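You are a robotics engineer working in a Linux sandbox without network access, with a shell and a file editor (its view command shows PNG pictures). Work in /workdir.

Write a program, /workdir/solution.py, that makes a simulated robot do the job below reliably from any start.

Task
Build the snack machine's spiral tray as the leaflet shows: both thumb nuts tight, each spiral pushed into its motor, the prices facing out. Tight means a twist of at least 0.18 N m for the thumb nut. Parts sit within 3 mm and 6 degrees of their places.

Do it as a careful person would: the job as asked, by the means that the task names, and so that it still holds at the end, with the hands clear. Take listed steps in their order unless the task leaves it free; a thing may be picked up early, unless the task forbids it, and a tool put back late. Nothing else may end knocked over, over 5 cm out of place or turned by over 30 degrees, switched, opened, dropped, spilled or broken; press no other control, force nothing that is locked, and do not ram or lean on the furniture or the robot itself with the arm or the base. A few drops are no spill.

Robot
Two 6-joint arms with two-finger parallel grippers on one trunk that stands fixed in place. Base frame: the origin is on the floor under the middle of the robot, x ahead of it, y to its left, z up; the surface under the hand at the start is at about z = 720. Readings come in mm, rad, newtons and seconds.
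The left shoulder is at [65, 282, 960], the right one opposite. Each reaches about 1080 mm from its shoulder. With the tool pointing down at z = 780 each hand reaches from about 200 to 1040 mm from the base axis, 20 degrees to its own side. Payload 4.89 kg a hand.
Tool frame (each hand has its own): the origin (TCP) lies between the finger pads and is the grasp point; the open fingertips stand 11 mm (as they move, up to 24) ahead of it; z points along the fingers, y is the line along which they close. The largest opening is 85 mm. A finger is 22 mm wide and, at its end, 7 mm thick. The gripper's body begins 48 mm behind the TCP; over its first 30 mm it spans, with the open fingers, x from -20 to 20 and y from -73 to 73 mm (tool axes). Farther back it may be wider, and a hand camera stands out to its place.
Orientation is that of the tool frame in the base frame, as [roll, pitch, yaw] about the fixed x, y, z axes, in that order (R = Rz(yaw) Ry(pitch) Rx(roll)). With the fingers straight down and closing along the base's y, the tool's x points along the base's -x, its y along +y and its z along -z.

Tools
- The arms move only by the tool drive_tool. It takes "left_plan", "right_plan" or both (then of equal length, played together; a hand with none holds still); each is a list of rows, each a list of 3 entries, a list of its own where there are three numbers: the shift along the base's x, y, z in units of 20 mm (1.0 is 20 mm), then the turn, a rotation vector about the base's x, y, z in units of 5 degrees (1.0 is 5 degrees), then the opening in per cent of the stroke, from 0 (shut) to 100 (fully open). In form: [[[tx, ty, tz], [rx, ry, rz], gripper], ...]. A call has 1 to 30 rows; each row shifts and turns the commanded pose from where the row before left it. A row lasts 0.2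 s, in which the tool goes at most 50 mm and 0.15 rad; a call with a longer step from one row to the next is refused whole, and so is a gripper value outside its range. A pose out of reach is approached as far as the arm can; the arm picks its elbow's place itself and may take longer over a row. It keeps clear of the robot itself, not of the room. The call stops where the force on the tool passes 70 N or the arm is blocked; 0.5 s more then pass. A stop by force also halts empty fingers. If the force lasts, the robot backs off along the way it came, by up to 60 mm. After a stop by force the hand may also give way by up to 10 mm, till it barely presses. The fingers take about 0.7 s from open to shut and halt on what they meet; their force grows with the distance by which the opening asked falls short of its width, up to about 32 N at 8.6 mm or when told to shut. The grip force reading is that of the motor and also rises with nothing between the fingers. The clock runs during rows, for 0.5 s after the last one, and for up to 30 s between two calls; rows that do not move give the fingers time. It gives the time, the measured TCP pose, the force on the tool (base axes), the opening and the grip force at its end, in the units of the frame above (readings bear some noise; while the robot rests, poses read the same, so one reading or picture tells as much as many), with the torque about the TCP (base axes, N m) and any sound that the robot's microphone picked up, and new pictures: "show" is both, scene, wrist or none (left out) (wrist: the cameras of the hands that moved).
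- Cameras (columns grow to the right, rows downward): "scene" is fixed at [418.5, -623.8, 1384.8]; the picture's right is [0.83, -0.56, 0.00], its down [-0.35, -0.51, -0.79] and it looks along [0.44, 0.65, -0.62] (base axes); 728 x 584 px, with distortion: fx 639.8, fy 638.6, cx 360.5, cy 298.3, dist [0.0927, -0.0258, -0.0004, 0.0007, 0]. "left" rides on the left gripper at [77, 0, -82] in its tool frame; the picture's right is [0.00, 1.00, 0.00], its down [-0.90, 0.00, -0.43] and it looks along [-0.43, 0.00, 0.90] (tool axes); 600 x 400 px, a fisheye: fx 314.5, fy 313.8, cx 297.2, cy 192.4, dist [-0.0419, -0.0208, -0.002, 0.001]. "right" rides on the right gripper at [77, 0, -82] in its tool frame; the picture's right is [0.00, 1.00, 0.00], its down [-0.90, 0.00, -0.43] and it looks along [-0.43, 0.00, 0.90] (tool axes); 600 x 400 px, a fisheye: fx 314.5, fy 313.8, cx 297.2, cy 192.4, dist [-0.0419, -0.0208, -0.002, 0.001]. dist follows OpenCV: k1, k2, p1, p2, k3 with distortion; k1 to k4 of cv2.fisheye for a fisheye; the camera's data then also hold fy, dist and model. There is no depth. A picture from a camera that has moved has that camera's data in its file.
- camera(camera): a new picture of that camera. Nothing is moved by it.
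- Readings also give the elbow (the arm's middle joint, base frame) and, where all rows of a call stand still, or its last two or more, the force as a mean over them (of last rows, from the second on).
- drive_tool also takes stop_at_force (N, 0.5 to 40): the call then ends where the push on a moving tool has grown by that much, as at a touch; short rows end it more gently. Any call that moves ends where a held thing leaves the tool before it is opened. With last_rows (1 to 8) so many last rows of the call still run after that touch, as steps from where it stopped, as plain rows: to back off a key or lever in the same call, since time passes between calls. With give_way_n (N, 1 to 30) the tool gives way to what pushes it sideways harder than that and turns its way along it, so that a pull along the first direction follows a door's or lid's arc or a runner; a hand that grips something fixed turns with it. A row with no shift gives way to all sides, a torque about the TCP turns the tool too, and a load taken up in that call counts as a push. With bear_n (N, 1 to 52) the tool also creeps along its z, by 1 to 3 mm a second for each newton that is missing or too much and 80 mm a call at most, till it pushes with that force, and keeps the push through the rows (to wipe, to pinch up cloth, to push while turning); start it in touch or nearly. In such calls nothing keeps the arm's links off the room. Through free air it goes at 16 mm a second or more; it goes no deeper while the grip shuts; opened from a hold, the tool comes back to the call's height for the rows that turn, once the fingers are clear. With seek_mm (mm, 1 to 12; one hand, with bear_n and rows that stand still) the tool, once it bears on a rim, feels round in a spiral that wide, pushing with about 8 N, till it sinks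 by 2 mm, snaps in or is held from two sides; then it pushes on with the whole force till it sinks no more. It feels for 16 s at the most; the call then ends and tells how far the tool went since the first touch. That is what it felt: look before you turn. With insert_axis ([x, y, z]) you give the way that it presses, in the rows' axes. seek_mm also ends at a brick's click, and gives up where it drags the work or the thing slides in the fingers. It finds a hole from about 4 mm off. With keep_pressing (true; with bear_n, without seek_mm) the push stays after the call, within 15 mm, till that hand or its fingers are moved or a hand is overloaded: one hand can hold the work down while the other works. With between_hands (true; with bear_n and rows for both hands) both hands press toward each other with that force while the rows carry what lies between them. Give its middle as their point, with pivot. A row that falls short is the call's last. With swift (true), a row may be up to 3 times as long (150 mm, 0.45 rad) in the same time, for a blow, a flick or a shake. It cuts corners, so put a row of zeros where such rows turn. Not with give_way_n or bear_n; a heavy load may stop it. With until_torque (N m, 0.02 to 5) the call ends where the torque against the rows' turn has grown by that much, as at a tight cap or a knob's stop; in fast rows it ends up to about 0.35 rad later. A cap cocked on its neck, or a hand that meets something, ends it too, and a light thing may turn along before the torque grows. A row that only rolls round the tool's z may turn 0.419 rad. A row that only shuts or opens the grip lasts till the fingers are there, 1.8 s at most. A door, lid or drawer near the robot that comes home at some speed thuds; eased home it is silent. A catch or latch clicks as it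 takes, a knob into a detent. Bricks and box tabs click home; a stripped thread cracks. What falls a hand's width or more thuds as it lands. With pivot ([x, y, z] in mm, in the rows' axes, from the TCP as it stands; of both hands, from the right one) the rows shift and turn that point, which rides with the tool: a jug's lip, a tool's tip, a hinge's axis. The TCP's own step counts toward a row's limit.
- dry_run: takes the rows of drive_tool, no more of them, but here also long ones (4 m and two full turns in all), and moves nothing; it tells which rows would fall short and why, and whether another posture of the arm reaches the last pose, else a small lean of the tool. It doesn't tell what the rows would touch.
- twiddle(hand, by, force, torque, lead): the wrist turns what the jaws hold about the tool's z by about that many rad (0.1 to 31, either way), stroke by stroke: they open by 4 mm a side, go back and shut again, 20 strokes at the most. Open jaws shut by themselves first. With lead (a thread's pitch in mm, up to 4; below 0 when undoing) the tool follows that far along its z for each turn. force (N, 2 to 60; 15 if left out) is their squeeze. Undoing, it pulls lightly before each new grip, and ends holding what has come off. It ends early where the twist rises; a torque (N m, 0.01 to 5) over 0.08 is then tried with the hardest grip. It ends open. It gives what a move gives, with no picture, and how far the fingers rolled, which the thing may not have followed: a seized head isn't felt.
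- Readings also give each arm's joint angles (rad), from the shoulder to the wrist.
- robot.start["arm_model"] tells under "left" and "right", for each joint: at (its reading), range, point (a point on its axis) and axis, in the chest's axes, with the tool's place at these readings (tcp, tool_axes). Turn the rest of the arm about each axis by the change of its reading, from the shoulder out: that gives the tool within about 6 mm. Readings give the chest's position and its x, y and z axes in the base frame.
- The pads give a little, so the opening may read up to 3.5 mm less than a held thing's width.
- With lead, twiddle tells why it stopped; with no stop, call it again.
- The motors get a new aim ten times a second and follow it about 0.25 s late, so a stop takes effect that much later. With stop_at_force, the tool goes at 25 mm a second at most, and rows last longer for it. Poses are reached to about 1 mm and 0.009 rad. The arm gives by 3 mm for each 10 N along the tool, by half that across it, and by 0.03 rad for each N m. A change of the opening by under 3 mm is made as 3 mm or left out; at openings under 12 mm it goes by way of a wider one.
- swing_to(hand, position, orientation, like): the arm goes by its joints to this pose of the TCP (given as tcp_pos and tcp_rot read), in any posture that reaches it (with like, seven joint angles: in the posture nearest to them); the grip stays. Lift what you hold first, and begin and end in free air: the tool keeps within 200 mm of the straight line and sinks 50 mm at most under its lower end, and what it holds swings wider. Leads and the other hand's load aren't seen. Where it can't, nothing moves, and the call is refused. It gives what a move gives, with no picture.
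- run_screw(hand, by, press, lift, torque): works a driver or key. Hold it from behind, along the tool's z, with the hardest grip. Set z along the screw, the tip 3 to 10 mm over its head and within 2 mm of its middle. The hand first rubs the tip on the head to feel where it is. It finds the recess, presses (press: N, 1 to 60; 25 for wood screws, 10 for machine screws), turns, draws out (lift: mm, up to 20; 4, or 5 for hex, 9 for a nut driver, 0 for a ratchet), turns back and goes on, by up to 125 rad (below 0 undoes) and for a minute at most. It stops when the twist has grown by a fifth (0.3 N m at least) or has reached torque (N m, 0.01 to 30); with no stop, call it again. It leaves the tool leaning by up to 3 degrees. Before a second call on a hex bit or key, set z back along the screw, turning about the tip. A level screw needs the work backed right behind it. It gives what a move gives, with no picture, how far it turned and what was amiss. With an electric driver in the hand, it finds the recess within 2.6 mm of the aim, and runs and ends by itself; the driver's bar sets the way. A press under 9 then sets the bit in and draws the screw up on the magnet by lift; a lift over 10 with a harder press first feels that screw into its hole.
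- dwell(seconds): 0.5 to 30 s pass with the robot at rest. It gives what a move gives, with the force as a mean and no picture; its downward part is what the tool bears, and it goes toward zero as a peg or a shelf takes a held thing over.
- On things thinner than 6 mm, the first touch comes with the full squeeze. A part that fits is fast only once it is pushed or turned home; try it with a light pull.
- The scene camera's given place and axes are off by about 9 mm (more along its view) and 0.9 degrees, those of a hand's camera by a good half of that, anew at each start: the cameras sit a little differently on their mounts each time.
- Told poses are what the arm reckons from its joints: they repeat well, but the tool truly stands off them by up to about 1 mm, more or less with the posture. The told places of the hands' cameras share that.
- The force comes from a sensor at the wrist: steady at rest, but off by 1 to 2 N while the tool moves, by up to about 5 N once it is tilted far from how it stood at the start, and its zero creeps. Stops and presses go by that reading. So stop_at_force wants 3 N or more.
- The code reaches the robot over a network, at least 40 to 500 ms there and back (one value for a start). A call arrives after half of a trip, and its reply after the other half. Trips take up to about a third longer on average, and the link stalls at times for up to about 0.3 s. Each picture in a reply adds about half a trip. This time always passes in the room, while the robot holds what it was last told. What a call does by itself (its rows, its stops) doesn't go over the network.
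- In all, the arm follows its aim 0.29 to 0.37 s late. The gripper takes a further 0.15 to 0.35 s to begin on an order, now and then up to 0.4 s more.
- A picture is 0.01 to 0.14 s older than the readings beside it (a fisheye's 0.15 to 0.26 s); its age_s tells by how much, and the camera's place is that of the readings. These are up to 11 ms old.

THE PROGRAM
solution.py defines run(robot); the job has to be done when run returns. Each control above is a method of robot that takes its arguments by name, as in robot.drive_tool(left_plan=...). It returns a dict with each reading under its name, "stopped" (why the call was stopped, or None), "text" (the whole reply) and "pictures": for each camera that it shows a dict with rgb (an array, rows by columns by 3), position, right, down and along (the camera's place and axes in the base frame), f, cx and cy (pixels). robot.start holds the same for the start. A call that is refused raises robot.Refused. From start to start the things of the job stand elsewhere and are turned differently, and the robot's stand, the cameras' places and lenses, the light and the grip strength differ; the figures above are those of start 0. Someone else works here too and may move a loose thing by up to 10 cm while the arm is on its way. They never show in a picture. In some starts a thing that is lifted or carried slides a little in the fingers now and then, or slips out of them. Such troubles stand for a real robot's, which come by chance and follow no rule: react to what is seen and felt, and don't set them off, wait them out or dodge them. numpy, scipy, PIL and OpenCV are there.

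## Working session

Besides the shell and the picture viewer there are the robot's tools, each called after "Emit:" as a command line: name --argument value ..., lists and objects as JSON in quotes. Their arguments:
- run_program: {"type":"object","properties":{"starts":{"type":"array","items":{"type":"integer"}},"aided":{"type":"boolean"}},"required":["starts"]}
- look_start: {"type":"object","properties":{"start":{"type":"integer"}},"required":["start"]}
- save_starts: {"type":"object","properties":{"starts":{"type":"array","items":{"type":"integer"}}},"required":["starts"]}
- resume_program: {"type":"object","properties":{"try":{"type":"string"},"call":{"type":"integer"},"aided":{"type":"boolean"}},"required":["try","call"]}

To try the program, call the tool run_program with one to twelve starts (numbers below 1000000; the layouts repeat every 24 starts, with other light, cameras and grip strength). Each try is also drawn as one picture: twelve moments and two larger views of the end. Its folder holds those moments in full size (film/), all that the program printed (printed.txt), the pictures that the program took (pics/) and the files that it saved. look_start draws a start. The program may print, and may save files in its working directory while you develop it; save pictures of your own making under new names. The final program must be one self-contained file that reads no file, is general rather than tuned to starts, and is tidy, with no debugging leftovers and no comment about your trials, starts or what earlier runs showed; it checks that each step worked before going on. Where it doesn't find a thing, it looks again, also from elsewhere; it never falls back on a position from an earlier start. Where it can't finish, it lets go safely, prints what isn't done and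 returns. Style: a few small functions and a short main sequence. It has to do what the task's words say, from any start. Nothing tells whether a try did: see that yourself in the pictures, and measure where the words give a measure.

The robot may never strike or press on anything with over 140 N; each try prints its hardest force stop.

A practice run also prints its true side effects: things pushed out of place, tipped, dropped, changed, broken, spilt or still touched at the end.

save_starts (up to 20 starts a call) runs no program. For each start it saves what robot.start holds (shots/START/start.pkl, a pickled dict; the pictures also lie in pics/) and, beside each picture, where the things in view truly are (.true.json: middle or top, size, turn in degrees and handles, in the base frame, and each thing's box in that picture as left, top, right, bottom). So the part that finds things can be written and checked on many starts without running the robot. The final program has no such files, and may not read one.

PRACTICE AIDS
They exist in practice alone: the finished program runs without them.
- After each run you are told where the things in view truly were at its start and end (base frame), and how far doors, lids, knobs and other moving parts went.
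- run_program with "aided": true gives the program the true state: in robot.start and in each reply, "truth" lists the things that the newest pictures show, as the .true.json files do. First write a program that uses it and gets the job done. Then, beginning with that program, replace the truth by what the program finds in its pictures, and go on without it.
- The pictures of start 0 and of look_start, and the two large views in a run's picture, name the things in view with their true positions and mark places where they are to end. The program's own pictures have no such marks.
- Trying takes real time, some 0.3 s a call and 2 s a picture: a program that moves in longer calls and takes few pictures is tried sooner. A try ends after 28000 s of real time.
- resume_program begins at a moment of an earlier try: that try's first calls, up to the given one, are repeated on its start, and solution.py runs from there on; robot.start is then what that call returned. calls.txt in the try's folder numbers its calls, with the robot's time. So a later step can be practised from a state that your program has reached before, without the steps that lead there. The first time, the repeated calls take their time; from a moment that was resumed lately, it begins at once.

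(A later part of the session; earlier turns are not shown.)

```bash
cd /workdir; cat dev/p2_vision.py
```

```text
# ---------------------------------------------------------------- seeing

# Log of red over green, of blue over green and of green, against the table top:
# in strong light, in the shade, and the spread round the line between these two.
COLOURS = {
    'pale': ((-0.02, 0.06, 0.35), (0.01, -0.01, -0.3), (0.07, 0.07, 0.3)),
    'steel': ((-0.05, 0.13, 0.45), (-0.03, 0.07, -0.4), (0.06, 0.07, 0.45)),
    'slate': ((-0.09, 0.15, -0.25), (-0.09, 0.15, -0.35), (0.06, 0.07, 0.4)),
    'black': ((-0.03, 0.1, -0.8), (-0.03, 0.1, -1.2), (0.2, 0.2, 0.4)),
    'dark': ((-0.03, 0.1, -1.2), (0.15, -0.2, -1.7), (0.25, 0.3, 0.45)),
    'print': ((0, 0.05, -0.5), (0, 0.05, -0.7), (0.15, 0.15, 0.45)),
    'label': ((0, 0.03, 0.1), (0, 0.03, -0.6), (0.13, 0.13, 0.5)),
    'wood': ((0.26, -0.5, -0.55), (0.26, -0.5, -0.75), (0.06, 0.13, 0.55)),
    'red': ((0.45, 0, -0.75), (0.8, -0.1, -1.3), (0.2, 0.15, 0.4)),
    'blue': ((-0.24, 0.38, -0.35), (-0.55, 0.55, -0.9), (0.16, 0.13, 0.55)),
    'purple': ((0.27, 0.3, -0.3), (0.58, 0.55, -1.3), (0.14, 0.15, 0.5)),
    'orange': ((0.35, -0.25, 0.1), (0.64, -1.0, -0.95), (0.08, 0.27, 0.45)),
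    'green': ((-0.4, -0.22, -0.15), (-0.75, -0.28, -0.45), (0.18, 0.14, 0.5)),
}


def likeness(shades, colour):
    light, shade, spread = np.float32(COLOURS[colour])
    away, course = (shades - light) / spread, (shade - light) / spread
    away -= (away @ course / (course @ course)).clip(0, 1)[..., None] * course
    return np.exp(-0.5 * np.einsum('...i,...i', away, away))


def sample(image, pixels):
    pixels = np.float32(pixels)
    return cv2.remap(image, pixels[..., 0], pixels[..., 1], cv2.INTER_CUBIC, borderMode=cv2.BORDER_REPLICATE)


class Shot:
    """A picture of a hand camera. The mount is the camera's true pose in its told frame."""

    def __init__(self, picture, tool, gap, mount):
        self.told = pose(picture['position'])
        self.told[:3, :3] = Rotation.from_matrix(np.array([picture[k] for k in ('right', 'down', 'along')]).T).as_matrix()
        self.camera, self.tool, self.fingers = self.told @ mount, tool, hand_boxes(gap)[:9] + [[-1], [1]]
        self.focal, self.centre = np.array([picture['f'], picture['fy']]), np.array([picture['cx'], picture['cy']])
        self.lens = np.r_[picture['dist'][::-1], 1]
        self.rgb = cv2.GaussianBlur(np.float32(picture['rgb']), (0, 0), 0.6)
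        self.table = 0
        shades = self.shades(self.rgb[::3, ::3]).reshape(-1, 3)
        red, blue, green = shades.T
        top = (blue - red > -0.5) & (blue < -0.03) & (abs(red) < 0.25) & (green > 4.4)
        self.table = np.median(shades[top] if top.any() else shades, axis=0)

    def shades(self, rgb):
        """Colours of this picture in the terms of COLOURS."""
        return np.log(rgb.clip(0) + 10) @ np.float32([[1, 0, 0], [-1, -1, 1], [0, 1, 0]]) - self.table

    def project(self, points):
        local = (points - self.camera[:3, 3]) @ self.camera[:3, :3]
        radius = norm(local[..., :2], axis=-1, keepdims=True) + 1e-9
        angle = np.arctan2(radius, local[..., 2:]).clip(0, 1.3)
        return local[..., :2] / radius * angle * np.polyval(self.lens, angle ** 2) * self.focal + self.centre

    def sees(self, points, things=()):
        """Which points are in the picture and hidden neither by the fingers nor by the things."""
        eye, pixels = self.camera[:3, 3], self.project(points)
        seen = ((pixels > 3) & (pixels < np.array(self.rgb.shape[1::-1]) - 4)).all(1)
        seen &= norm((pixels - self.centre) / self.focal, axis=1) < 0.93
        for frame, boxes in [(self.tool, self.fingers)] + [(t.pose, t.kind.boxes) for t in things]:
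            back = inv(frame)
            seen[seen] = ~shaded(apply(back, eye), apply(back, points[seen]), boxes)
        return seen

    def shows(self, thing, places, normals, others):
        """Which samples on the thing are in view: one of their faces must face the camera."""
        points = apply(thing.pose, places)
        faces = normals.reshape(len(points), -1, 3) @ thing.pose[:3, :3].T
        shown = ((unit(self.camera[:3, 3] - points)[:, None] * faces).sum(2) > 0.15).any(1)
        if thing.kind.holder and abs(thing.pose[2, 2]) > 0.9:
            shown &= points[:, 2] > TABLE + thing.kind.holder
        shown[shown] = self.sees(points[shown], others)
        return shown, points[shown]


def rounded(samples, eye):
    """Where the edge samples show: a rounded edge's outline shifts with the point of view."""
    rays, middle = unit(eye - samples[:, :3]), unit(samples[:, 6:9] + samples[:, 9:12])
    outline = unit(np.cross(samples[:, 3:6], rays))
    outline *= np.sign((outline * middle).sum(1, keepdims=True))
    inner = ((rays * samples[:, 6:9]).sum(1) > 0.1) & ((rays * samples[:, 9:12]).sum(1) > 0.1)
    return samples[:, :3] + samples[:, 14:] * (outline - middle) * ~inner[:, None]


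def edge_marks(shot, thing, others, slack):
    """Searches the picture across each visible edge sample of the thing.

    Returns how the samples move in the picture as the thing does, the offsets searched, the
    strength of an edge at each offset, and how far off an edge may be, all in pixels.
    """
    samples = thing.kind.edges[shot.shows(thing, thing.kind.edges[:, :3], thing.kind.edges[:, 6:12], others)[0]]
    if not len(samples):
        return None
    points = apply(thing.pose, rounded(samples, apply(inv(thing.pose), shot.camera[:3, 3])))
    pixels = shot.project(points)
    flow = np.stack([shot.project(points + 0.1 * axis) - pixels for axis in AXES], 2) * 10
    along = unit(np.einsum('nij,nj->ni', flow, samples[:, 3:6] @ thing.pose[:3, :3].T))
    left = along[:, ::-1] * [1, -1]
    scale = shot.focal[0] / norm(points - shot.camera[:3, 3], axis=1)
    pixels += left * (samples[:, 13] * scale)[:, None]
    grain = max(1, scale.mean() / 1.8)
    reach = np.ceil(2 * slack * scale.mean() / grain + 3)
    steps = grain * np.arange(-reach, reach + 0.1, 0.5)
    rows = pixels[:, None] + steps[:, None] * left[:, None]
    profile = sum(sample(shot.rgb, rows + k * along[:, None]) for k in (-1.5, 0, 1.5)) / 3
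    slope = (profile[:, 2:] - profile[:, :-2]) / (profile[:, 1:-1].mean(2, keepdims=True) + 60)
    rise = norm(slope, axis=2) * (slope.sum(2) * samples[:, 12:13] >= 0)
    before, here, after = rise[:, :-2], rise[:, 1:-1], rise[:, 2:]
    strength = ((here > before) & (here >= after)) * here ** 2 / (here ** 2 + 0.03 ** 2)
    places = steps[2:-2] + grain * (0.25 * (after - before) / (2 * here - before - after + 1e-9)).clip(-0.25, 0.25)
    push = np.einsum('ni,nij->nj', left, flow)
    motion = np.hstack([push, np.cross(points - thing.pose[:3, 3], push)])
    return motion, places, strength, np.hypot(slack * scale, 0.8 * grain)[:, None]


def fit(shots, thing, spread, others=(), slack=3.0, axes=AXES):
    """Lays the thing's edges on the pictures, starting up to slack mm off.

    The spread says how freely it may shift (mm) and turn (rad) along and about the axes.
    Returns the fitted thing and the share of its edges that the pictures bear out.
    """
    step, firmness, share = np.zeros(6), np.array(spread, float) ** -2, 0.0
    for width in slack * np.array([1, 0.5, 0.2, 0]):
        here = Thing(thing.kind, nudged(thing.pose, step, axes))
        marks = [m for shot in shots if (m := edge_marks(shot, here, others, width)) is not None]
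        if sum(len(m[0]) for m in marks) < 12:
            return thing, 0.0
        move = np.zeros(6)
        for _ in range(4):
            matrix, vector, found = np.diag(firmness), -firmness * step, []
            for motion, places, strength, tolerance in marks:
                motion = motion @ np.kron(np.eye(2), axes)
                weight = strength * np.exp(-0.5 * ((places - (motion @ move)[:, None]) / tolerance) ** 2)
                mass = weight.sum(1) + 0.2
                matrix += motion.T * (weight.sum(1) / mass) @ motion
                vector += motion.T @ ((weight * places).sum(1) / mass)
                found.append(weight.max(1))
            move = np.linalg.solve(matrix, vector)
        step, found = step + move, np.concatenate(found)
        share = found.sum() / (len(found) + 10)
    return Thing(thing.kind, nudged(thing.pose, step, axes)), share


def paint_match(shots, thing, others=()):
    """How well the pictures show the thing's colours, from 0 to 1."""
    scores, weights = [], []
    for colour, samples in thing.kind.paint:
        shown = [(shot, shot.shows(thing, samples[:, :3], samples[:, 3:], others)[1]) for shot in shots]
        shades = [shot.shades(sample(shot.rgb, shot.project(seen)[None])[0]) for shot, seen in shown if len(seen)]
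        if shades:
            scores.append(likeness(np.vstack(shades), colour).mean())
            weights.append(min(sum(map(len, shades)), 16))
    return np.exp(np.average(np.log(np.add(scores, 0.02)), weights=weights)) if scores else 0.0


CELL = 1.5
WORK_AREA = (490, 1200), (-510, 800)


class Overview:
    """The shots redrawn as plans of an area, each plan for things at one height."""

    def __init__(self, shots):
        self.shots = shots
        self.grid = np.stack(np.meshgrid(*[np.arange(*span, CELL) for span in WORK_AREA], [TABLE]), -1)[:, :, 0]

    def plan(self, height, colours):
        """Images at that height: two of edges (with their direction doubled) and one for each colour."""
        coarse, sums = self.grid[::4, ::4] + height * Z, np.zeros((3 + len(colours), *self.grid.shape[:2]), np.float32)
        for shot in self.shots:
            rays = shot.camera[:3, 3] - coarse
            weight = shot.sees(coarse.reshape(-1, 3)).reshape(coarse.shape[:2]) * (200 * rays[..., 2] / (rays ** 2).sum(2)) ** 2
            left, top, width, depth = 4 * np.array(cv2.boundingRect(np.uint8(weight > 0.03)))
            part = sums[:, top:top + depth, left:left + width]
            if part.size:
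                enlarge = np.array([[4, 0, -left], [0, 4, -top]], float)
                weight, pixels = (cv2.warpAffine(np.float32(image), enlarge, part.shape[:0:-1], borderMode=cv2.BORDER_REPLICATE)
                                  for image in (weight, shot.project(coarse)))
                rgb = sample(shot.rgb, pixels)
                tone, shades = np.log(rgb.clip(0) + 60), shot.shades(rgb)
                slope = cv2.Sobel(tone, -1, 1, 0, scale=0.125) + 1j * cv2.Sobel(tone, -1, 0, 1, scale=0.125)
                edges = np.einsum('ijk,ijk->ij', slope, slope)
                edges /= abs(edges) + 0.03 ** 2
                part += weight * np.stack([np.ones_like(weight), edges.real, edges.imag] + [likeness(shades, c) for c in colours])
        return sums[1:] / (sums[0] + 0.02)

    def guesses(self, kind, rest, others=()):
        """Yields the likeliest things of a kind that lie in that way, clear of the others (tray first)."""
        level, edges = kind.sketch or (kind.half_height(rest), kind.edges)
        middle = kind.half_height(rest) + kind.rack * (rest is UPRIGHT)
        height, turn = round(middle + level), rest[:3, :3].T
        edges = np.hstack([edges[:, :3] @ turn, edges[:, 3:6] @ turn])
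        edges = edges[(abs(edges[:, 2] - level) < 2.1) & (abs(edges[:, 5]) < 0.1)]
        edges = edges[::len(edges) // 50 + 1]
        tops = [(colour, samples[(samples[:, 3:] @ turn)[:, 2] > 0.5, :3] @ turn) for colour, samples in kind.paint]
        tops = [(colour, top) for colour, top in tops if len(top)]
        radius = int(norm(kind.size) / 2 / CELL) + 10
        images = [np.pad(image, radius) for image in self.plan(height, [colour for colour, _ in tops])]
        stride = 1 + radius // 70
        grid, (rows, columns) = self.grid[::stride, ::stride] + middle * Z, self.grid.shape[:2]
        best, yaws = np.full(grid.shape[:2], -9.0), np.zeros(grid.shape[:2])
        for yaw in np.arange(*kind.yaws, min(9, 150 * stride / radius)):
            spin, score = np.exp(1j * np.radians(yaw)), np.zeros(best.shape, np.float32)
            across = -((edges[:, 3] + 1j * edges[:, 4]) * spin) ** 2
            terms = [(edges, across.real), (edges, across.imag)] + [(top, np.ones(len(top))) for _, top in tops]
            for image, (points, values) in zip(images, terms):
                for spot, value in zip((points[:, 0] + 1j * points[:, 1]) * spin / CELL, values):
                    row, column = radius + round(spot.imag), radius + round(spot.real)
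                    score += np.float32(value / len(points)) * image[row:row + rows:stride, column:column + columns:stride]
            yaws[score > best], best = yaw, np.maximum(best, score)
        while best.max() > -9:
            cell = np.unravel_index(best.argmax(), best.shape)
            guess = Thing(kind, pose(grid[cell], yaws[cell]) @ rest)
            near = (abs(apply(inv(guess.pose), grid)) < 0.25 * kind.size + 5).all(2)
            best[near] = -9
            if others and lies_on(others[0], guess):
                guess.pose[2, 3] = TABLE + FLOOR + kind.half_height(rest)
                if kind.holder and rest is UPRIGHT:
                    continue
            if not any(overlaps(guess, other) for other in others):
                yield guess


# How freely a fit may shift and turn a thing.
LYING, LEANING = (8, 8, 0.5, 0.002, 0.002, 0.15), (8, 8, 5, 0.1, 0.1, 0.15)
SURE, LIKELY, DOUBTFUL = 0.57, 0.45, 0.33    # scores of a fit


def best_shots(shots, thing, others, count=5):
    """The shots that show the most of the thing, and largest."""
    def worth(shot):
        edges = thing.kind.edges[::3]
        points = shot.shows(thing, edges[:, :3], edges[:, 6:12], others)[1]
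        return (norm(points - shot.camera[:3, 3], axis=1) ** -3).sum()
    return sorted(shots, key=worth)[-count:]


def judge(shots, thing, spread, others=(), slacks=(4,)):
    """Fits the thing and scores the fit by its edges and its colours."""
    thing, share = max((fit(shots, thing, spread, others, slack) for slack in slacks), key=lambda f: f[1])
    return thing, share * paint_match(shots, thing, others) ** 0.5


def identify(shots, guess, others):
    """Fits a thing near the guess, every way round. Returns the best fit and its score."""
    kind, shots = guess.kind, best_shots(shots, guess, others)
    spread, usual = (LEANING, 0.9) if kind is SPIRAL else (LYING, -0.9)

    def merit(found):
        return found[1] * (1 if found[0].pose[2, 2] > usual else 0.8)

    fits = [judge(shots, Thing(kind, guess.pose @ look), spread, others) for look in kind.looks]
    best = max(fits + [judge(shots, guess, spread, others, [1.5])], key=merit)
    fits = [judge(shots, Thing(kind, best[0].pose @ slip), spread, others) for slip in kind.slips]
    thing, score = max([best] + fits, key=merit)
    leaning, better = judge(shots, thing, LEANING, others)
    return (leaning, better) if better > 1.12 * score else (thing, score)


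def lies_on(tray, thing):
    return (abs(apply(inv(tray.pose), thing.pose[:3, 3])[:2]) < TRAY.size[:2] / 2).all()


def overlaps(thing, other):
    core = (thing.kind.size / 2 - 3.5).clip(0)
    inner = apply(inv(other.pose) @ thing.pose, thing.kind.skin[::7].clip(-core, core))
    return other.kind is not TRAY and distance(inner, other.kind.boxes) == 0


def among(thing, things):
    return any(t.kind is thing.kind and norm(offset(t.pose, thing.pose)[:3]) < 6 for t in things)


def detect(overview, kind, count, others, expected, refuted=()):
    """Up to that many things of a kind, the surest first. Looks first where they are expected."""
    found, taken = [], list(others)
    guesses = [islice(overview.guesses(kind, rest, taken), 3 * count + 6) for rest in kind.rests]
    for guess in chain([t for t in expected if t.kind is kind], *guesses) if count else ():
        thing, score = identify(overview.shots, guess, others)
        score += -0.1 if among(thing, refuted) else 0.1 * among(thing, expected)
        found.append((thing, score))
        if score > SURE and not any(overlaps(thing, other) for other in taken):
            taken.append(thing)
        if len(taken) == len(others) + count:
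            break
    kept = []
    for thing, score in sorted(found, key=lambda f: -f[1]):
        if score > DOUBTFUL and not any(overlaps(thing, other) for other in kept + others):
            kept.append(thing)
    return kept[:count]


def find_tray(shots):
    """The tray as the first shot that shows it well has it, or None."""
    for shot in sorted(shots, key=lambda shot: -likeness(shot.shades(shot.rgb), 'slate').sum()):
        for guess in islice(Overview([shot]).guesses(TRAY, UPRIGHT), 3):
            tray, score = judge([shot], guess, (10, 10, 10, 0.01, 0.01, 0.05), slacks=[8])
            if score > DOUBTFUL:
                return tray
    return None


def find_racks(overview, tray):
    """Points that fill the room of the wooden racks."""
    wood = np.uint8(overview.plan(8, ['wood'])[2] > 0.3)
    wood = cv2.morphologyEx(wood, cv2.MORPH_OPEN, np.ones((3, 3), np.uint8))
    points = overview.grid[::2, ::2][wood[::2, ::2] > 0]
    points = points[(abs(apply(inv(tray.pose), points))[:, :2] > TRAY.size[:2] / 2).any(1)]
    return np.vstack([points + 6 * Z, points + 16 * Z])


def calibrate(shots, tray):
    """The camera's mount from several shots of the tray, and the tray's pose."""
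    points, guess = TRAY.edges[::5, :3], np.zeros(9)

    def split(values):
        return nudged(UPRIGHT, values[:6] * [1, 1, 1, 0.005, 0.005, 0.005]), nudged(
            tray.pose, np.r_[values[6:8], TABLE - tray.pose[2, 3], 0, 0, 0.005 * values[8]])

    def misses(values):
        mount, frame = split(values)
        for shot in shots:
            shot.camera = shot.told @ mount
        return np.concatenate([(shot.project(apply(frame, seen)) - pixels).ravel()
                               for shot, seen, pixels in sights] + [0.1 * values[:6]])

    for slack, lean in ((9, 0.001), (4, 0.002), (2, 0.01)):
        sights = []
        for shot in shots:
            seen, share = fit([shot], Thing(TRAY, split(guess)[1]), (10, 10, 10, lean, lean, 0.03), slack=slack)
            shown = points[shot.sees(apply(seen.pose, points))]
            sights.append((shot, shown, shot.project(apply(seen.pose, shown))))
        guess = least_squares(misses, guess, loss='cauchy').x
        residual = misses(guess)
    return *split(guess), np.median(abs(residual))
```

```bash
cd /workdir; cat dev/p3_arms.py
```

```text
# ---------------------------------------------------------------- the arms

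DOWN, CAMERA = pose(pitch=180), np.array([77, 0, -82])
OPEN, SPARE = 85.0, 9.0    # the widest opening; how much wider than a thing the jaws open


class Trouble(Exception):
    """A step did not work."""


class Arm:
    def __init__(self, robot, side):
        self.robot, self.side, self.sign = robot, side, 1 if side == 'left' else -1
        self.base = np.array([60, 420 * self.sign, 960])
        self.park = pose((450, 500 * self.sign, 1000)) @ DOWN
        self.mount, self.opening = UPRIGHT, OPEN
        self.read(robot.start)

    def read(self, reply):
        self.tool = pose(reply[self.side + '_tcp_pos'], *np.degrees(reply[self.side + '_tcp_rot'])[::-1])
        self.gap = reply[self.side + '_finger_gap']
        return reply['stopped']

    def posture(self, tool):
        """For a tool pose: how far the arm stretches, the hand's roll, and the wrist's joints."""
        centre = tool[:3, 3] - 242 * tool[:3, 2] - self.base
        heading = np.arctan2(centre[1], centre[0]) + self.sign * np.arcsin(134 / max(134, norm(centre[:2])))
        across = np.array([-np.sin(heading), np.cos(heading), 0])
        link = unit(np.cross(tool[:3, 2], across))
        joints = centre - np.array([0 * link, 100 * link, 100 * link + 134 * self.sign * -across])
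        return norm(joints[2]), np.arctan2(-link @ tool[:3, 1], -link @ tool[:3, 0]), joints + self.base

    def reaches(self, tool):
        stretch, roll, _ = self.posture(tool)
        return stretch < 808 and abs(roll) < 2.9

    def path(self, start, goal, count):
        """Poses on the straight way, turning the way round that the wrist can follow."""
        rolls = np.linspace(self.posture(start)[1], self.posture(goal)[1], count + 1)
        for share, roll in zip(np.linspace(0, 1, count + 1), rolls):
            frame = start + share * (goal - start)
            z = unit(frame[:3, 2])
            y = unit(np.cross(z, X))
            frame[:3, :3] = np.column_stack([np.cross(y, z), y, z])
            yield frame @ pose(yaw=np.degrees(self.posture(frame)[1] - roll))

    def steps(self, start, goal, stride):
        turn = max(norm(offset(*pair)[3:]) for pair in pairwise(self.path(start, goal, 8)))
        count = np.ceil(max(8 * turn / 0.12, norm(offset(start, goal)[:3]) / stride) - 0.001)
        return [offset(*pair) for pair in pairwise(self.path(start, goal, int(count)))]

    def drive(self, steps, **options):
        """Plays the steps as rows. Returns why the arm was stopped, if it was."""
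        rows = [[list(s[:3] / 20), list(np.degrees(s[3:]) / 5), self.opening / OPEN * 100] for s in steps]
        for first in range(0, len(rows), 30):
            reply = self.robot.drive_tool(**{self.side + '_plan': rows[first:first + 30]}, **options)
            if self.read(reply):
                return reply['stopped']
        return None

    def move(self, *way, stride=40):
        """Goes through free air by these poses and comes to rest."""
        steps = [step for pair in pairwise((self.tool, *way)) for step in self.steps(*pair, stride)]
        stopped = self.drive(steps + [np.zeros(6)] * 2)
        if stopped or norm(offset(self.tool, way[-1])[:3]) > 12:
            raise Trouble(f'the {self.side} arm did not arrive ({stopped})')

    def settle(self, goal):
        """Goes to the pose and takes out what the arm misses it by."""
        self.move(goal, stride=15)
        for _ in range(4):
            miss = offset(self.tool, goal)
            if norm(miss * [1, 1, 0.3, 30, 30, 60]) < 0.35:
                break
            self.drive([0.6 * miss, np.zeros(6)])

    def feel(self, shift, force, stride=2.0):
        """Shifts the tool until it touches something. Returns how much of the way is left."""
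        start, count = self.tool, int(norm(shift) / stride) + 1
        self.drive([np.r_[shift / count, 0, 0, 0]] * count, stop_at_force=force)
        return norm(shift) - offset(start, self.tool)[:3] @ unit(shift)

    def seek(self):
        """Feels round for the hole on whose rim the held thing bears."""
        self.drive([np.zeros(6)] * 2, bear_n=8, seek_mm=3, insert_axis=[0, 0, -1])

    def jaws(self, opening):
        self.opening = opening
        self.drive([np.zeros(6)])

    def holds(self, width):
        return self.opening == 0 and self.gap > width / 2

    def rise(self, height):
        self.move(raised(self.tool, height), stride=20)

    def shoot(self):
        picture = self.robot.camera(camera=self.side)['pictures'][self.side]
        return Shot(picture, self.tool, self.gap, self.mount)


def clearance(arm, tool, opening, obstacles):
    """How far the hand and the wrist stay from the obstacle points, up to 20 mm."""
    back = inv(tool)
    joints = apply(back, arm.posture(tool)[2])
    boxes = np.vstack([hand_boxes(opening), [block((100, 100, 100), joint) for joint in joints]])
    points, room = apply(back, obstacles), 20.0
    for group in (boxes[:6], boxes[6:11], boxes[11:]):
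        near = ((points > group.min((0, 1)) - room) & (points < group.max((0, 1)) + room)).all(1)
        room = min(room, distance(points[near], group))
    return room


# ---------------------------------------------------------------- the table and what is on it

PARTS = {BAR: 1, DIVIDER: 3, **{tag: 1 for tag in TAGS.values()}, MOTOR: 4, NUT: 2, SPIRAL: 4}
SURVEY = {'left': [(640, 200), (780, 170), (640, 400), (720, 560), (880, 400), (900, 560)],
          'right': [(640, -60), (640, -300), (760, -180), (880, -90), (900, -330)]}
SIGHT_LINES = [np.array([-x, y, 1]) for x, y in ((0.18, 0), (0.53, 0), (0.27, 0.53), (0.27, -0.53))]
TRACKING = (8, 8, 0.4, 0.001, 0.001, 0.05)


class Bench:
    """The two arms and what they have seen of the things on the table."""

    def __init__(self, robot):
        self.arms = [Arm(robot, side) for side in SURVEY]
        self.active = self.tray = self.leaflet = self.handled = None
        self.loose, self.fitted, self.refuted, self.racks = [], [], [], np.zeros((0, 3))

    def things(self, without=None):
        return [t for t in [self.tray, self.leaflet] + self.fitted + self.loose if t not in (None, without)]

    def obstacles(self, without=None):
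        """Points on everything but the table top and the tray's floor, and under the fitted bar."""
        points = [apply(t.pose, t.kind.skin[t.kind.skin[:, 2] > FLOOR] if t is self.tray else t.kind.skin)
                  for t in self.things(without)]
        points += [apply(raised(t.pose, -drop), BAR.skin) for t in self.fitted if t.kind is BAR for drop in (16, 32)]
        return np.vstack(points + [self.racks])

    def way_out(self, arm, tool):
        """Poses that lead up over the things and back from the leaflet."""
        top = raised(tool, max(0, TABLE + (130 if arm.opening else 175) - tool[2, 3]))
        while arm.posture(top)[0] > 808:
            top[:2, 3] += 5 * unit(arm.base[:2] - top[:2, 3])
        if self.leaflet is None:
            return [top]
        beyond = max(0, apply(inv(self.leaflet.pose), top[:3, 3])[0] + 90)
        return [top, pose(-beyond * self.leaflet.pose[:3, 0]) @ top]

    def fly(self, arm, goal):
        arm.move(*self.way_out(arm, arm.tool), *self.way_out(arm, goal)[::-1], goal)

    def bring(self, arm, goal):
        """Takes one arm to a pose in free air, with the other one out of its way."""
        if self.active is not arm:
            idle = self.arms[arm is self.arms[0]]
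            self.fly(idle, idle.park)
            self.active = arm
        self.fly(arm, goal)

    def shoot_from(self, arm, tool):
        arm.opening = OPEN
        self.bring(arm, tool)
        return arm.shoot()

    def viewpoints(self, arm, target, heights):
        """Yields tool poses with the target in clear view, each with the way from it to the camera."""
        outward = np.degrees(np.arctan2(*(target - arm.base)[1::-1]))
        leaflet = apply(self.leaflet.pose, LEAFLET.skin) if self.leaflet else np.zeros((0, 3))
        for yaw, lean, sight, height in product(range(0, 360, 45), (0, 30), SIGHT_LINES, heights):
            tool = pose(height * Z, outward, -lean) @ pose(yaw=yaw) @ DOWN
            eye, ray = apply(tool, CAMERA), tool[:3, :3] @ sight
            back = ray / ray[2] * (TABLE + eye[2] - target[2])
            tool[:3, 3] += target + back - eye
            if arm.reaches(tool) and clearance(arm, tool, OPEN, leaflet) > 15:
                yield tool, back

    def look_at(self, thing, sides):
        """Close shots of a thing, from as near to these directions as one of the arms gets."""
        target, others = thing.pose[:3, 3] + 0.6 * thing.kind.half_height(thing.pose) * Z, self.things(thing)

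        def hidden(back):
            return any(shaded(*np.split(apply(inv(t.pose), [target + back, target]), 2), t.kind.boxes)[0]
                       for t in others)

        def choice(arm):
            views = [(tool, back, norm(back) / 100 + 0.15 * abs(arm.posture(tool)[1]) + 4 * (1 + tool[2, 2])
                      + 2 * hidden(back)) for tool, back in self.viewpoints(arm, target, (135, 200))]
            picks = [min(((cost - 8 * unit(back) @ unit(side), tool) for tool, back, cost in views),
                         key=lambda v: v[0], default=(np.inf, None)) for side in sides]
            return sum(cost for cost, _ in picks) + 0.5 * (arm is not self.active), arm, picks

        cost, arm, picks = min(map(choice, self.arms), key=lambda c: c[0])
        return [self.shoot_from(arm, tool) for _, tool in picks if cost < np.inf]

    def load(self):
        return self.fitted + [thing for thing in self.loose if lies_on(self.tray, thing)]

    def shift_tray(self, frame):
        """Notes a new pose of the tray; what lies on it goes along."""
        for thing in self.load():
            thing.pose = frame @ inv(self.tray.pose) @ thing.pose
        self.tray.pose = frame

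    def follow_tray(self, shots, held=()):
        """Measures the tray anew in shots that show it, or the motors and the bar fitted to it."""
        whole = copy(TRAY)
        whole.edges = np.vstack([TRAY.edges] + [moved(t.kind.edges, inv(self.tray.pose) @ t.pose)
                                                for t in self.fitted if t.kind in (MOTOR, BAR)])
        for search in (False, True):
            guess = find_tray(shots) if search else self.tray
            if guess is None:
                break
            level = Thing(whole, pose((*guess.pose[:2, 3], TABLE), np.degrees(np.arctan2(*guess.pose[1::-1, 0]))))
            others = [Thing(t.kind, level.pose @ inv(self.tray.pose) @ t.pose) for t in self.load()]
            fits = [fit(shots, level, TRACKING, [level, *others, *held], slack) for slack in (3, 9)]
            tray, share = fits[int(fits[1][1] > fits[0][1] + 0.05)]
            if share > 0.45:
                return self.shift_tray(tray.pose)
        raise Trouble('the tray is not where it was')

    def calibrate(self, arm, shots):
        """Finds the tray if need be, and how the arm's camera truly sits."""
        self.tray = self.tray or find_tray(shots)
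        if self.tray is None:
            raise Trouble('the tray is not in view')
        views = list(self.viewpoints(arm, self.tray.pose[:3, 3], (180,)))
        for roll in (-1.5, 0, 1.5, 2.7):
            tool = min(views, key=lambda v: abs(arm.posture(v[0])[1] - roll) + norm(v[1]) / 50 + 6 * v[0][2, 2])[0]
            shots = shots + [self.shoot_from(arm, tool)]
        points = apply(self.tray.pose, TRAY.edges[:, :3])
        mount, frame, residual = calibrate([s for s in shots if s.sees(points).mean() > 0.4], self.tray)
        if residual > 0.5:
            self.tray = None
            raise Trouble('the shots of the tray do not agree')
        arm.mount, self.tray.pose = mount, frame
        for shot in shots:
            shot.camera = shot.told @ mount
        return shots

    def survey(self, yaw=0):
        """Looks for the loose things all over the table, and closely round the one last handled."""
        shots = []
        for arm in sorted(self.arms, key=lambda arm: arm is not (self.active or self.arms[0])):
            own = []
            for spot in SURVEY[arm.side]:
                tool = pose((*spot, TABLE + 265), yaw * arm.sign) @ DOWN
                own.append(self.shoot_from(arm, self.way_out(arm, tool)[0]))
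            shots += self.calibrate(arm, own) if arm.mount is UPRIGHT else own
        self.follow_tray(best_shots(shots, self.tray, self.load(), 3))
        if self.handled:
            shots += self.look_at(self.handled, [Z + 0.6 * side for side in (X, Y, -X, -Y)])
        overview, expected = Overview(shots), self.things()
        self.leaflet = (detect(overview, LEAFLET, 1, [self.tray], expected) or [self.leaflet])[0]
        self.racks, self.loose = find_racks(overview, self.tray), []
        expected = [t for t in expected if t not in self.fitted]
        for kind, count in PARTS.items():
            wanted = count - sum(t.kind is kind for t in self.fitted)
            self.loose += detect(overview, kind, wanted, self.things(), expected, self.refuted)

    def examine(self, thing):
        """Looks at both broad sides of a thing, or else at its ends, to find how it lies and faces."""
        level = [unit(thing.pose[:3, i] * [1, 1, 0]) for i in np.argsort(thing.kind.size) if abs(thing.pose[2, i]) < 0.8]
        self.handled, fits = thing, []
        for side in (level[0] + 0.3 * level[-1], 0.5 * level[0] - 0.8 * level[-1]):
            shots = self.look_at(thing, [Z + 0.55 * side, Z - 0.55 * side])
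            if lies_on(self.tray, thing):
                self.follow_tray(shots)
            fits.append(identify(shots, thing, self.things(thing)))
            if fits[-1][1] > LIKELY:
                break
        seen, score = max(fits, key=lambda f: f[1])
        if score < DOUBTFUL + 0.03:
            self.refuted.append(copy(thing))
            raise Trouble(f'the {thing.kind.name} is not where it was')
        thing.pose = seen.pose
```

```bash
cd /workdir; cat dev/p4_job.py
```

```text
# ---------------------------------------------------------------- choosing grasps

LIFT = 60.0       # how far the hand goes straight down to a thing and up from it
REGRASP = 5.0     # the cost of setting a thing down on the way
PEG = 21.0        # how far a spiral is pushed along its lane
HUB = 61.5        # where along a spiral the pads hold both its hub and its wire


@dataclass
class Hop:
    """One carry: the grasp is the tool in the thing's frame, the goal lies in the tray's frame."""
    cost: float
    arm: Arm
    grasp: np.ndarray
    width: float
    goal: np.ndarray


def closings(thing):
    """The level directions along which the jaws can close on the thing, with its width."""
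    axes, size = thing.pose[:3, :3].T, thing.kind.size
    if thing.kind is SPIRAL:
        return [(sign * unit(np.cross(Z, axes[0])), size[1]) for sign in (1, -1)]
    if thing.kind is NUT:
        return [((thing.pose @ twin)[:3, 0], size[0]) for twin in NUT.twins]
    return [(sign * axis, width) for axis, width in zip(axes, size) for sign in (1, -1)
            if width < 60 and abs(axis[2]) < 0.6]


def spots_along(thing, along):
    """Where the pads may hold the thing, measured from its middle along a direction, with the cost."""
    if thing.kind is SPIRAL:
        return [(HUB * np.sign(along @ thing.pose[:3, 0]), 0.0), (20.0, 2.0), (-20.0, 2.0)]
    length = abs(along @ thing.pose[:3, :3]) @ thing.kind.size
    shares = (0,) if thing.kind is NUT else (0, 0.18, -0.18, 0.33, -0.33)
    return [(s * length, 12 * s ** 2 + abs(s) * length / 60) for s in shares if abs(s) * length < 55]


def grasps(thing):
    """All grasps of the thing as it lies, the plainest first: cost, tool in its frame, width."""
    kind, found = thing.kind, []
    top = kind.half_height(thing.pose)
    for (y, width), tilt, bite in product(closings(thing), (0, 15, -15, 28, -28, 38, -38, 45, -45), kind.bites):
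        along, tool = unit(np.cross(Z, y)), np.eye(4)
        tool[:3, :3] = np.column_stack([along, y, np.cross(along, y)]) @ pose(pitch=tilt)[:3, :3]
        sine, cosine = abs(np.sin(np.radians(tilt))), np.cos(np.radians(tilt))
        tips = top - min(bite, 2 * top - 1.0) + 11 * sine
        grip = 0 if kind is SPIRAL else min(tips + 9 * cosine, top - 2)
        for aside, cost in spots_along(thing, along):
            ahead = (grip - tips) / cosine - fingertip(width)
            tool[:3, 3] = thing.pose[:3, 3] + aside * along + grip * Z + ahead * tool[:3, 2]
            found.append((cost + (tilt / 28) ** 2 + (bite != kind.bites[0]), inv(thing.pose) @ tool, width))
    return sorted(found, key=lambda grasp: grasp[0])


def strain(arm, tool, width, obstacles):
    """How awkward a tool pose is for the arm: infinite if out of reach or in the way of things."""
    if tool[2, 2] > -0.62 or not (arm.reaches(tool) and arm.reaches(raised(tool, LIFT))):
        return np.inf
    room, (stretch, roll, _) = clearance(arm, tool, width + SPARE, obstacles), arm.posture(tool)
    return np.inf if room < 0.8 else 4 / min(room, 10) + max(0, stretch - 785) / 15 + 0.05 * abs(roll)


def nearby(obstacles, frame):
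    """The obstacles that a hand can meet at that place."""
    return obstacles[norm(obstacles[:, :2] - frame[:2, 3], axis=1) < 150 + 2 * (obstacles[:, 2] - TABLE)]


def best_hop(bench, thing, goals, obstacles):
    """The cheapest carry to one of the goals; each comes with the cost of what is left after it."""
    best, least = Hop(np.inf, None, None, 0, None), min(left for _, left in goals) + 0.4
    here, there = nearby(obstacles, thing.pose), {}
    for plain, grasp, width in grasps(thing):
        if plain + least + 0.4 > best.cost:
            break
        if distance(apply(inv(grasp), thing.kind.skin), hand_boxes(width)[6:]) < 2:
            continue
        for arm in bench.arms:
            first = plain + strain(arm, thing.pose @ grasp, width, here)
            for goal, left in goals:
                unfit = thing.kind is SPIRAL and not left and grasp[0, 3] < HUB - 25
                if first + left + 0.4 < best.cost and not unfit:
                    frame, key = bench.tray.pose @ goal, tuple(goal[:2, 3])
                    there[key] = there[key] if key in there else nearby(obstacles, frame)
                    cost = first + left + strain(arm, frame @ grasp, width, there[key])
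                    best = Hop(cost, arm, grasp, width, goal) if cost < best.cost else best
    return best


def ways_to_sit(thing, seat):
    if thing.kind is SPIRAL:
        return [seat @ pose(roll=np.degrees(np.arctan2(*thing.pose[2, 1:3])))]
    return [seat @ twin for twin in thing.kind.twins]


def stopovers(bench, thing, seat, obstacles):
    """Free places in the tray where the thing can wait for another grasp."""
    kind = thing.kind
    if kind is SPIRAL:
        return [pose(-PEG * X) @ way for way in ways_to_sit(thing, seat)]
    if kind.holder:
        seats = [seat for other, seat in SEATS if (other.size == kind.size).all()]
        return [seat @ flip for seat in seats for flip in FLIPS[:2] if not any(
            norm(apply(bench.tray.pose, seat[:3, 3]) - t.pose[:3, 3]) < 20 for t in bench.things(thing)[1:])]
    lying = [r for rest in kind.rests[1:] for r in (rest, rest.T) if r[2, :3] @ thing.pose[2, :3] > 0.7 * thing.pose[2, 2] + 0.5]
    rests = [UPRIGHT] + lying
    spots = [pose((x, y, FLOOR + kind.half_height(rest)), yaw) @ rest for rest in rests
             for x, y in ((-45, -112), (-45, 0), (-45, 112), (10, -75), (10, 75)) for yaw in range(0, 360, 45)]
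    points = apply(inv(bench.tray.pose), nearby(obstacles, bench.tray.pose))
    return [spot for spot in spots if distance(apply(inv(spot), points), kind.boxes) > 4]


def plan(bench, thing, seat, obstacles, stops=2):
    """The next carry on the thing's way to its seat: straight there, or to a stopover."""
    goals = [(way, 0.0) for way in ways_to_sit(thing, seat)]
    hop = best_hop(bench, thing, goals, obstacles)
    untried = stopovers(bench, thing, seat, obstacles) if stops and hop.cost > REGRASP + 3 else []
    while untried:
        hopes = [(spot, REGRASP + 3 + 12 * (spot[2, 2] < 0.5)) for spot in untried]
        hop = best_hop(bench, thing, goals + hopes, obstacles)
        if not any(hop.goal is spot for spot in untried):
            return hop
        untried = [spot for spot in untried if spot is not hop.goal]
        onward = plan(bench, Thing(thing.kind, bench.tray.pose @ hop.goal), seat, obstacles, stops - 1)
        goals.append((hop.goal, REGRASP + onward.cost))
        if onward.cost < 3 + 12 * (hop.goal[2, 2] < 0.5) + 2:
            break
    return best_hop(bench, thing, goals, obstacles) if len(goals) > 1 else hop


# ---------------------------------------------------------------- handling

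# How freely a fit may move a held thing, in the tool's axes: as it was taken, and after a slide.
GRIPPED, SLIDING = (0.08, 1, 0.02, 0.001, 0.001, 0.002), (4, 1, 4, 0.003, 0.15, 0.003)


def close_in(arm, tool, depth):
    """Lowers the open hand over a thing, minding the last part of the way."""
    arm.settle(raised(tool, depth + 6))
    if arm.feel((tool[2, 3] - arm.tool[2, 3]) * Z, 8, stride=4) > 3:
        raise Trouble('something is in the way of the fingers')


def pick(bench, thing, hop):
    """Grips and lifts the thing. Returns its pose in the tool's frame."""
    arm = hop.arm
    arm.opening = hop.width + SPARE
    bench.bring(arm, raised(thing.pose @ hop.grasp, LIFT))
    seen, score = judge([arm.shoot()], thing, (3, 3, 0.05, 0.001, 0.001, 0.02), bench.things(thing), (1.5, 3))
    if score < DOUBTFUL - 0.05:
        raise Trouble(f'the {thing.kind.name} has been moved')
    thing.pose = seen.pose
    close_in(arm, thing.pose @ hop.grasp, thing.kind.bites[0])
    arm.jaws(0)
    if abs(arm.gap - hop.width + 1) > 2 + hop.width / 20:
        raise Trouble(f'the jaws missed the {thing.kind.name}')
    aimed = inv(hop.grasp)
    return nudged(aimed, offset(aimed, inv(arm.tool) @ thing.pose) * [1, 0, 1, 0, 1, 0])


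def sight(bench, thing, hop, held, trust=0.15):
    """Measures the tray and the held thing in one picture. Returns the thing's pose in the tool."""
    arm = hop.arm
    if not arm.holds(hop.width):
        raise Trouble(f'the {thing.kind.name} slipped out')
    shots, axes = [arm.shoot()], arm.tool[:3, :3]
    seen, share = fit(shots, Thing(thing.kind, arm.tool @ held), GRIPPED, axes=axes, slack=2)
    slides = [pose(12 * Z, pitch=turn) @ pose((drop - 12) * Z) for drop in (0, 5, 10) for turn in (0, 10, -10)]
    fits = [fit(shots, Thing(thing.kind, arm.tool @ slide @ held), SLIDING, axes=axes)
            for slide in (slides if share < 0.5 else slides[:1])]
    slid, better = max(fits, key=lambda f: f[1])
    seen = slid if better > share + trust else seen
    bench.follow_tray(shots, [seen])
    return inv(arm.tool) @ seen.pose


def sink(arm, goal, depth):
    """Lowers the held thing into its seat, feeling for it from the rim. True if it went home."""
    arm.settle(raised(goal, depth + 10))
    arm.feel((goal[2, 3] - 6 - arm.tool[2, 3]) * Z, 8 if depth else 4)
    if depth and arm.tool[2, 3] - goal[2, 3] > depth / 2:
        arm.seek()
    return arm.tool[2, 3] - goal[2, 3] < max(depth / 2, 5)


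def plug(arm, along):
    """Pushes the peg of the spiral that lies in its lane into the motor. True if it went home."""
    arm.rise(0.8)
    start = arm.tool
    if arm.feel((PEG + 12) * along, 7, stride=1.0) < 17:
        return True
    arm.move(start, stride=10)
    return False


def unplug(bench, thing, arm):
    """Draws a gripped spiral back along its lane if its peg is in a motor or under the bar."""
    beyond = apply(inv(bench.tray.pose) @ thing.pose, SPIRAL.skin)[:, 0].max() - 74
    if thing.kind is SPIRAL and lies_on(bench.tray, thing) and beyond > 0:
        arm.move(pose(-beyond * bench.tray.pose[:3, 0]) @ arm.tool, stride=4)


def place(bench, thing, hop, gripped, seated):
    """Carries the gripped thing to the hop's goal and sets it in."""
    arm, kind = hop.arm, thing.kind
    depth = kind.depth if seated or kind.holder else 0
    plugged = seated and kind is SPIRAL
    landing = pose(-PEG * X * plugged) @ hop.goal
    bench.bring(arm, raised(bench.tray.pose @ landing @ inv(gripped), LIFT + 20))
    held = sight(bench, thing, hop, gripped)
    for trust in (0.15, 0, 0.3, 0):
        arm.move(raised(bench.tray.pose @ landing @ inv(held), depth + 12), stride=20)
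        held = sight(bench, thing, hop, gripped, trust)
        home = sink(arm, bench.tray.pose @ landing @ inv(held), depth)
        if plug(arm, bench.tray.pose[:3, 0]) if plugged else home:
            thing.pose = bench.tray.pose @ hop.goal
            return
    raise Trouble(f'the {kind.name} does not go in')


def let_go(arm, width):
    arm.jaws(min(OPEN, width + SPARE))
    arm.rise(LIFT)


def whereabouts(bench, thing, lost, goal):
    """Where to look first for a thing that left the fingers at that pose."""
    if norm((lost - bench.tray.pose @ goal)[:2, 3]) < 20:
        return bench.tray.pose @ goal
    return raised(lost, thing.pose[2, 3] - lost[2, 3])


def carry(bench, thing, hop, seated):
    """Makes one hop. A thing that cannot be set in goes back to where it came from."""
    arm = hop.arm
    try:
        held = pick(bench, thing, hop)
        unplug(bench, thing, arm)
        origin = arm.tool
        bench.loose.remove(thing)
        try:
            arm.rise(LIFT)
            place(bench, thing, hop, held, seated)
        except Trouble:
            arm.jaws(0)
            if arm.holds(hop.width):
                arm.rise(20)
                bench.bring(arm, raised(origin, LIFT))
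                sink(arm, origin, 25 if thing.kind.holder else 0)
            else:
                thing.pose = whereabouts(bench, thing, arm.tool @ held, hop.goal)
            raise
        finally:
            bench.loose.append(thing)
    finally:
        let_go(arm, hop.width)


# ---------------------------------------------------------------- the job

SEATS = ([(MOTOR, pose((95, y, 34))) for y in LANES.values()] + [(BAR, pose((95, 0, 68)))]
         + [(NUT, pose((95, y, 87.5))) for y in STUDS] + [(SPIRAL, pose((0.7, y, 31))) for y in LANES.values()]
         + [(DIVIDER, pose((-12, y, 32))) for y in CLIPS]
         + [(TAGS[colour], pose((-108, y, 22))) for colour, y in LANES.items()])
TIGHT_NUT = 81.5    # the height of its middle
NEAREST = 570.0     # the tray is drawn no nearer to the robot than this


def sits(bench, thing, seat):
    """Whether the thing was seen in that seat, the right way round."""
    allowed = {NUT: (3, 3, 8, 0.1, 0.1, 1), SPIRAL: (2.5, 4.5, 3, 1, 0.08, 0.08)}.get(thing.kind, (3, 3, 3, 0.1, 0.1, 0.1))
    seen = inv(bench.tray.pose) @ thing.pose
    return any((abs(offset(way, seen)) < allowed).all() for way in ways_to_sit(thing, seat))


def persist(bench, step, *details):
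    """Does a step. After any trouble it looks over the table again and begins the step anew."""
    for attempt in range(7):
        try:
            if attempt:
                bench.survey(20 * (attempt % 3 - 1))
            return step(bench, *details)
        except Trouble as trouble:
            print(f'Trouble: {trouble}.')
    raise Trouble('the same step failed again and again')


def install(bench, kind, seat, fitting=True):
    """Brings a loose thing of a kind into the seat, hop by hop, and sees that it is there."""
    target = apply(bench.tray.pose, seat[:3, 3])
    for thing in sorted((t for t in bench.loose if t.kind is kind), key=lambda t: norm(t.pose[:3, 3] - target)):
        for _ in range(6):
            bench.examine(thing)
            if sits(bench, thing, seat):
                return thing
            hop = plan(bench, thing, seat, bench.obstacles(thing))
            if hop.cost == np.inf:
                break
            carry(bench, thing, hop, fitting and norm(hop.goal[:3, 3] - seat[:3, 3]) < 1)
    raise Trouble(f'there is no {kind.name} that can be brought to its place')


def free_shift(bench):
    """The way over the table that brings the tray nearest without its meeting anything."""
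    points = bench.obstacles(bench.tray)
    local = apply(inv(bench.tray.pose), points)
    points = points[(abs(local[:, :2]) > TRAY.size[:2] / 2).any(1)]
    room = apply(bench.tray.pose, corners(TRAY.boxes[:1]))[:, 0].min() - NEAREST
    shifts = [np.array([-x, y, 0.0]) for x in np.arange(room, 15, -10) for y in range(-40, 41, 10)]
    outline = np.array([block((*TRAY.size[:2], 200))])
    margin = min(10, distance(apply(inv(bench.tray.pose), points), outline) - 0.5)
    for shift in sorted(shifts, key=lambda s: s[0] + 0.7 * abs(s[1])):
        if all(distance(apply(inv(bench.tray.pose), points - share * shift), outline) > margin
               for share in np.linspace(1, 0.1, 10)):
            return shift
    return None


def drag_tray(bench, shift):
    """Slides the tray by its nearest middle clip, with the fingers against the walls behind that."""
    arm, width = bench.arms[0], 10.2
    outward = bench.tray.pose[0, 0] > 0
    handle = pose((-89.5 if outward else 65, 0, FLOOR + 2.5 + fingertip(width)), 0 if outward else 180) @ DOWN
    arm.opening = width + SPARE
    bench.bring(arm, raised(bench.tray.pose @ handle, LIFT + 30))
    bench.follow_tray([arm.shoot()])
    try:
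        close_in(arm, bench.tray.pose @ handle, 20)
        arm.jaws(0)
        left = arm.feel(shift, 35, stride=5)
        bench.shift_tray(pose(shift - left * unit(shift)) @ bench.tray.pose)
        arm.move(pose(4 * -unit(shift)) @ arm.tool)
    finally:
        let_go(arm, width)
    bench.follow_tray(bench.look_at(bench.tray, [Z]))


def fetch_tray(bench):
    """Draws the tray toward the robot, so that the left hand reaches straight down all over it."""
    spots = [pose((x, y, 150)) @ DOWN for x in (-108, 95) for y in (-112, 112)]
    if any(bench.arms[0].posture(bench.tray.pose @ spot)[0] > 785 for spot in spots):
        install(bench, BAR, pose((0, 0, FLOOR + 6)), fitting=False)
        if (shift := free_shift(bench)) is not None:
            drag_tray(bench, shift)


def tighten(bench, nut, seat):
    """Runs the nut down its stud until the twist rises, and sees that it has come down."""
    for _ in range(3):
        spot = pose(apply(bench.tray.pose, (*seat[:2, 3], 0))[:3] * [1, 1, 0] + nut.pose[2, 3] * Z)
        tools = [raised(spot, fingertip(28) - 1.5) @ twin @ DOWN for twin in NUT.twins]
        arm = min(bench.arms, key=lambda arm: arm.posture(tools[0])[0])
        tool = min(tools, key=lambda tool: abs(arm.posture(tool)[1]))
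        arm.opening = 28 + SPARE
        bench.bring(arm, raised(tool, LIFT))
        close_in(arm, tool, 12)
        for _ in range(6):
            stopped = arm.read(arm.robot.twiddle(hand=arm.side, by=31, force=15, torque=0.3, lead=1.0))
            if stopped:
                break
        arm.opening = arm.gap
        arm.rise(LIFT)
        bench.examine(nut)
        if 'twist' in (stopped or '') and apply(inv(bench.tray.pose), nut.pose[:3, 3])[2] < TIGHT_NUT + 2:
            return
    raise Trouble('a thumb nut does not come tight')


def fit_part(bench, kind, seat):
    thing = install(bench, kind, seat)
    if kind is NUT:
        tighten(bench, thing, seat)
    elif kind is not SPIRAL:
        thing.pose = bench.tray.pose @ seat
    bench.loose.remove(thing)
    bench.fitted.append(thing)


def empty_seats(bench):
    return [(kind, seat) for kind, seat in SEATS
            if not any(t.kind is kind and sits(bench, t, seat) for t in bench.fitted)]


def inspect(bench):
    """Looks at the finished tray. Parts in its lanes that have left their seats count as loose again."""
    shots = bench.look_at(bench.tray, [Z + 0.5 * side for side in (X, Y, -X, -Y)])
    bench.follow_tray(shots)
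    for thing in [t for t in bench.fitted if t.kind not in (MOTOR, BAR, NUT)]:
        seen, score = judge(shots, thing, LEANING, bench.things(thing), (1, 2))
        if score < DOUBTFUL or norm(offset(thing.pose, seen.pose)[:3]) > 3:
            bench.fitted.remove(thing)
            bench.loose.append(thing)


def prepare(bench):
    persist(bench, Bench.survey)
    persist(bench, fetch_tray)


def build(bench):
    for _ in range(3):
        for kind, seat in empty_seats(bench):
            persist(bench, fit_part, kind, seat)
        persist(bench, inspect)
        if not empty_seats(bench):
            return
    raise Trouble('parts keep leaving their seats')


def withdraw(bench):
    for arm in bench.arms:
        try:
            bench.fly(arm, arm.park)
        except (Trouble, arm.robot.Refused) as trouble:
            print(f'Not parked: {trouble}.')


def run(robot):
    bench = Bench(robot)
    try:
        prepare(bench)
        build(bench)
        print('The tray is built.')
    except (Trouble, robot.Refused) as trouble:
        print(f'Not done: {trouble}. Still to fit:', ', '.join(kind.name for kind, _ in empty_seats(bench)))
    withdraw(bench)
```

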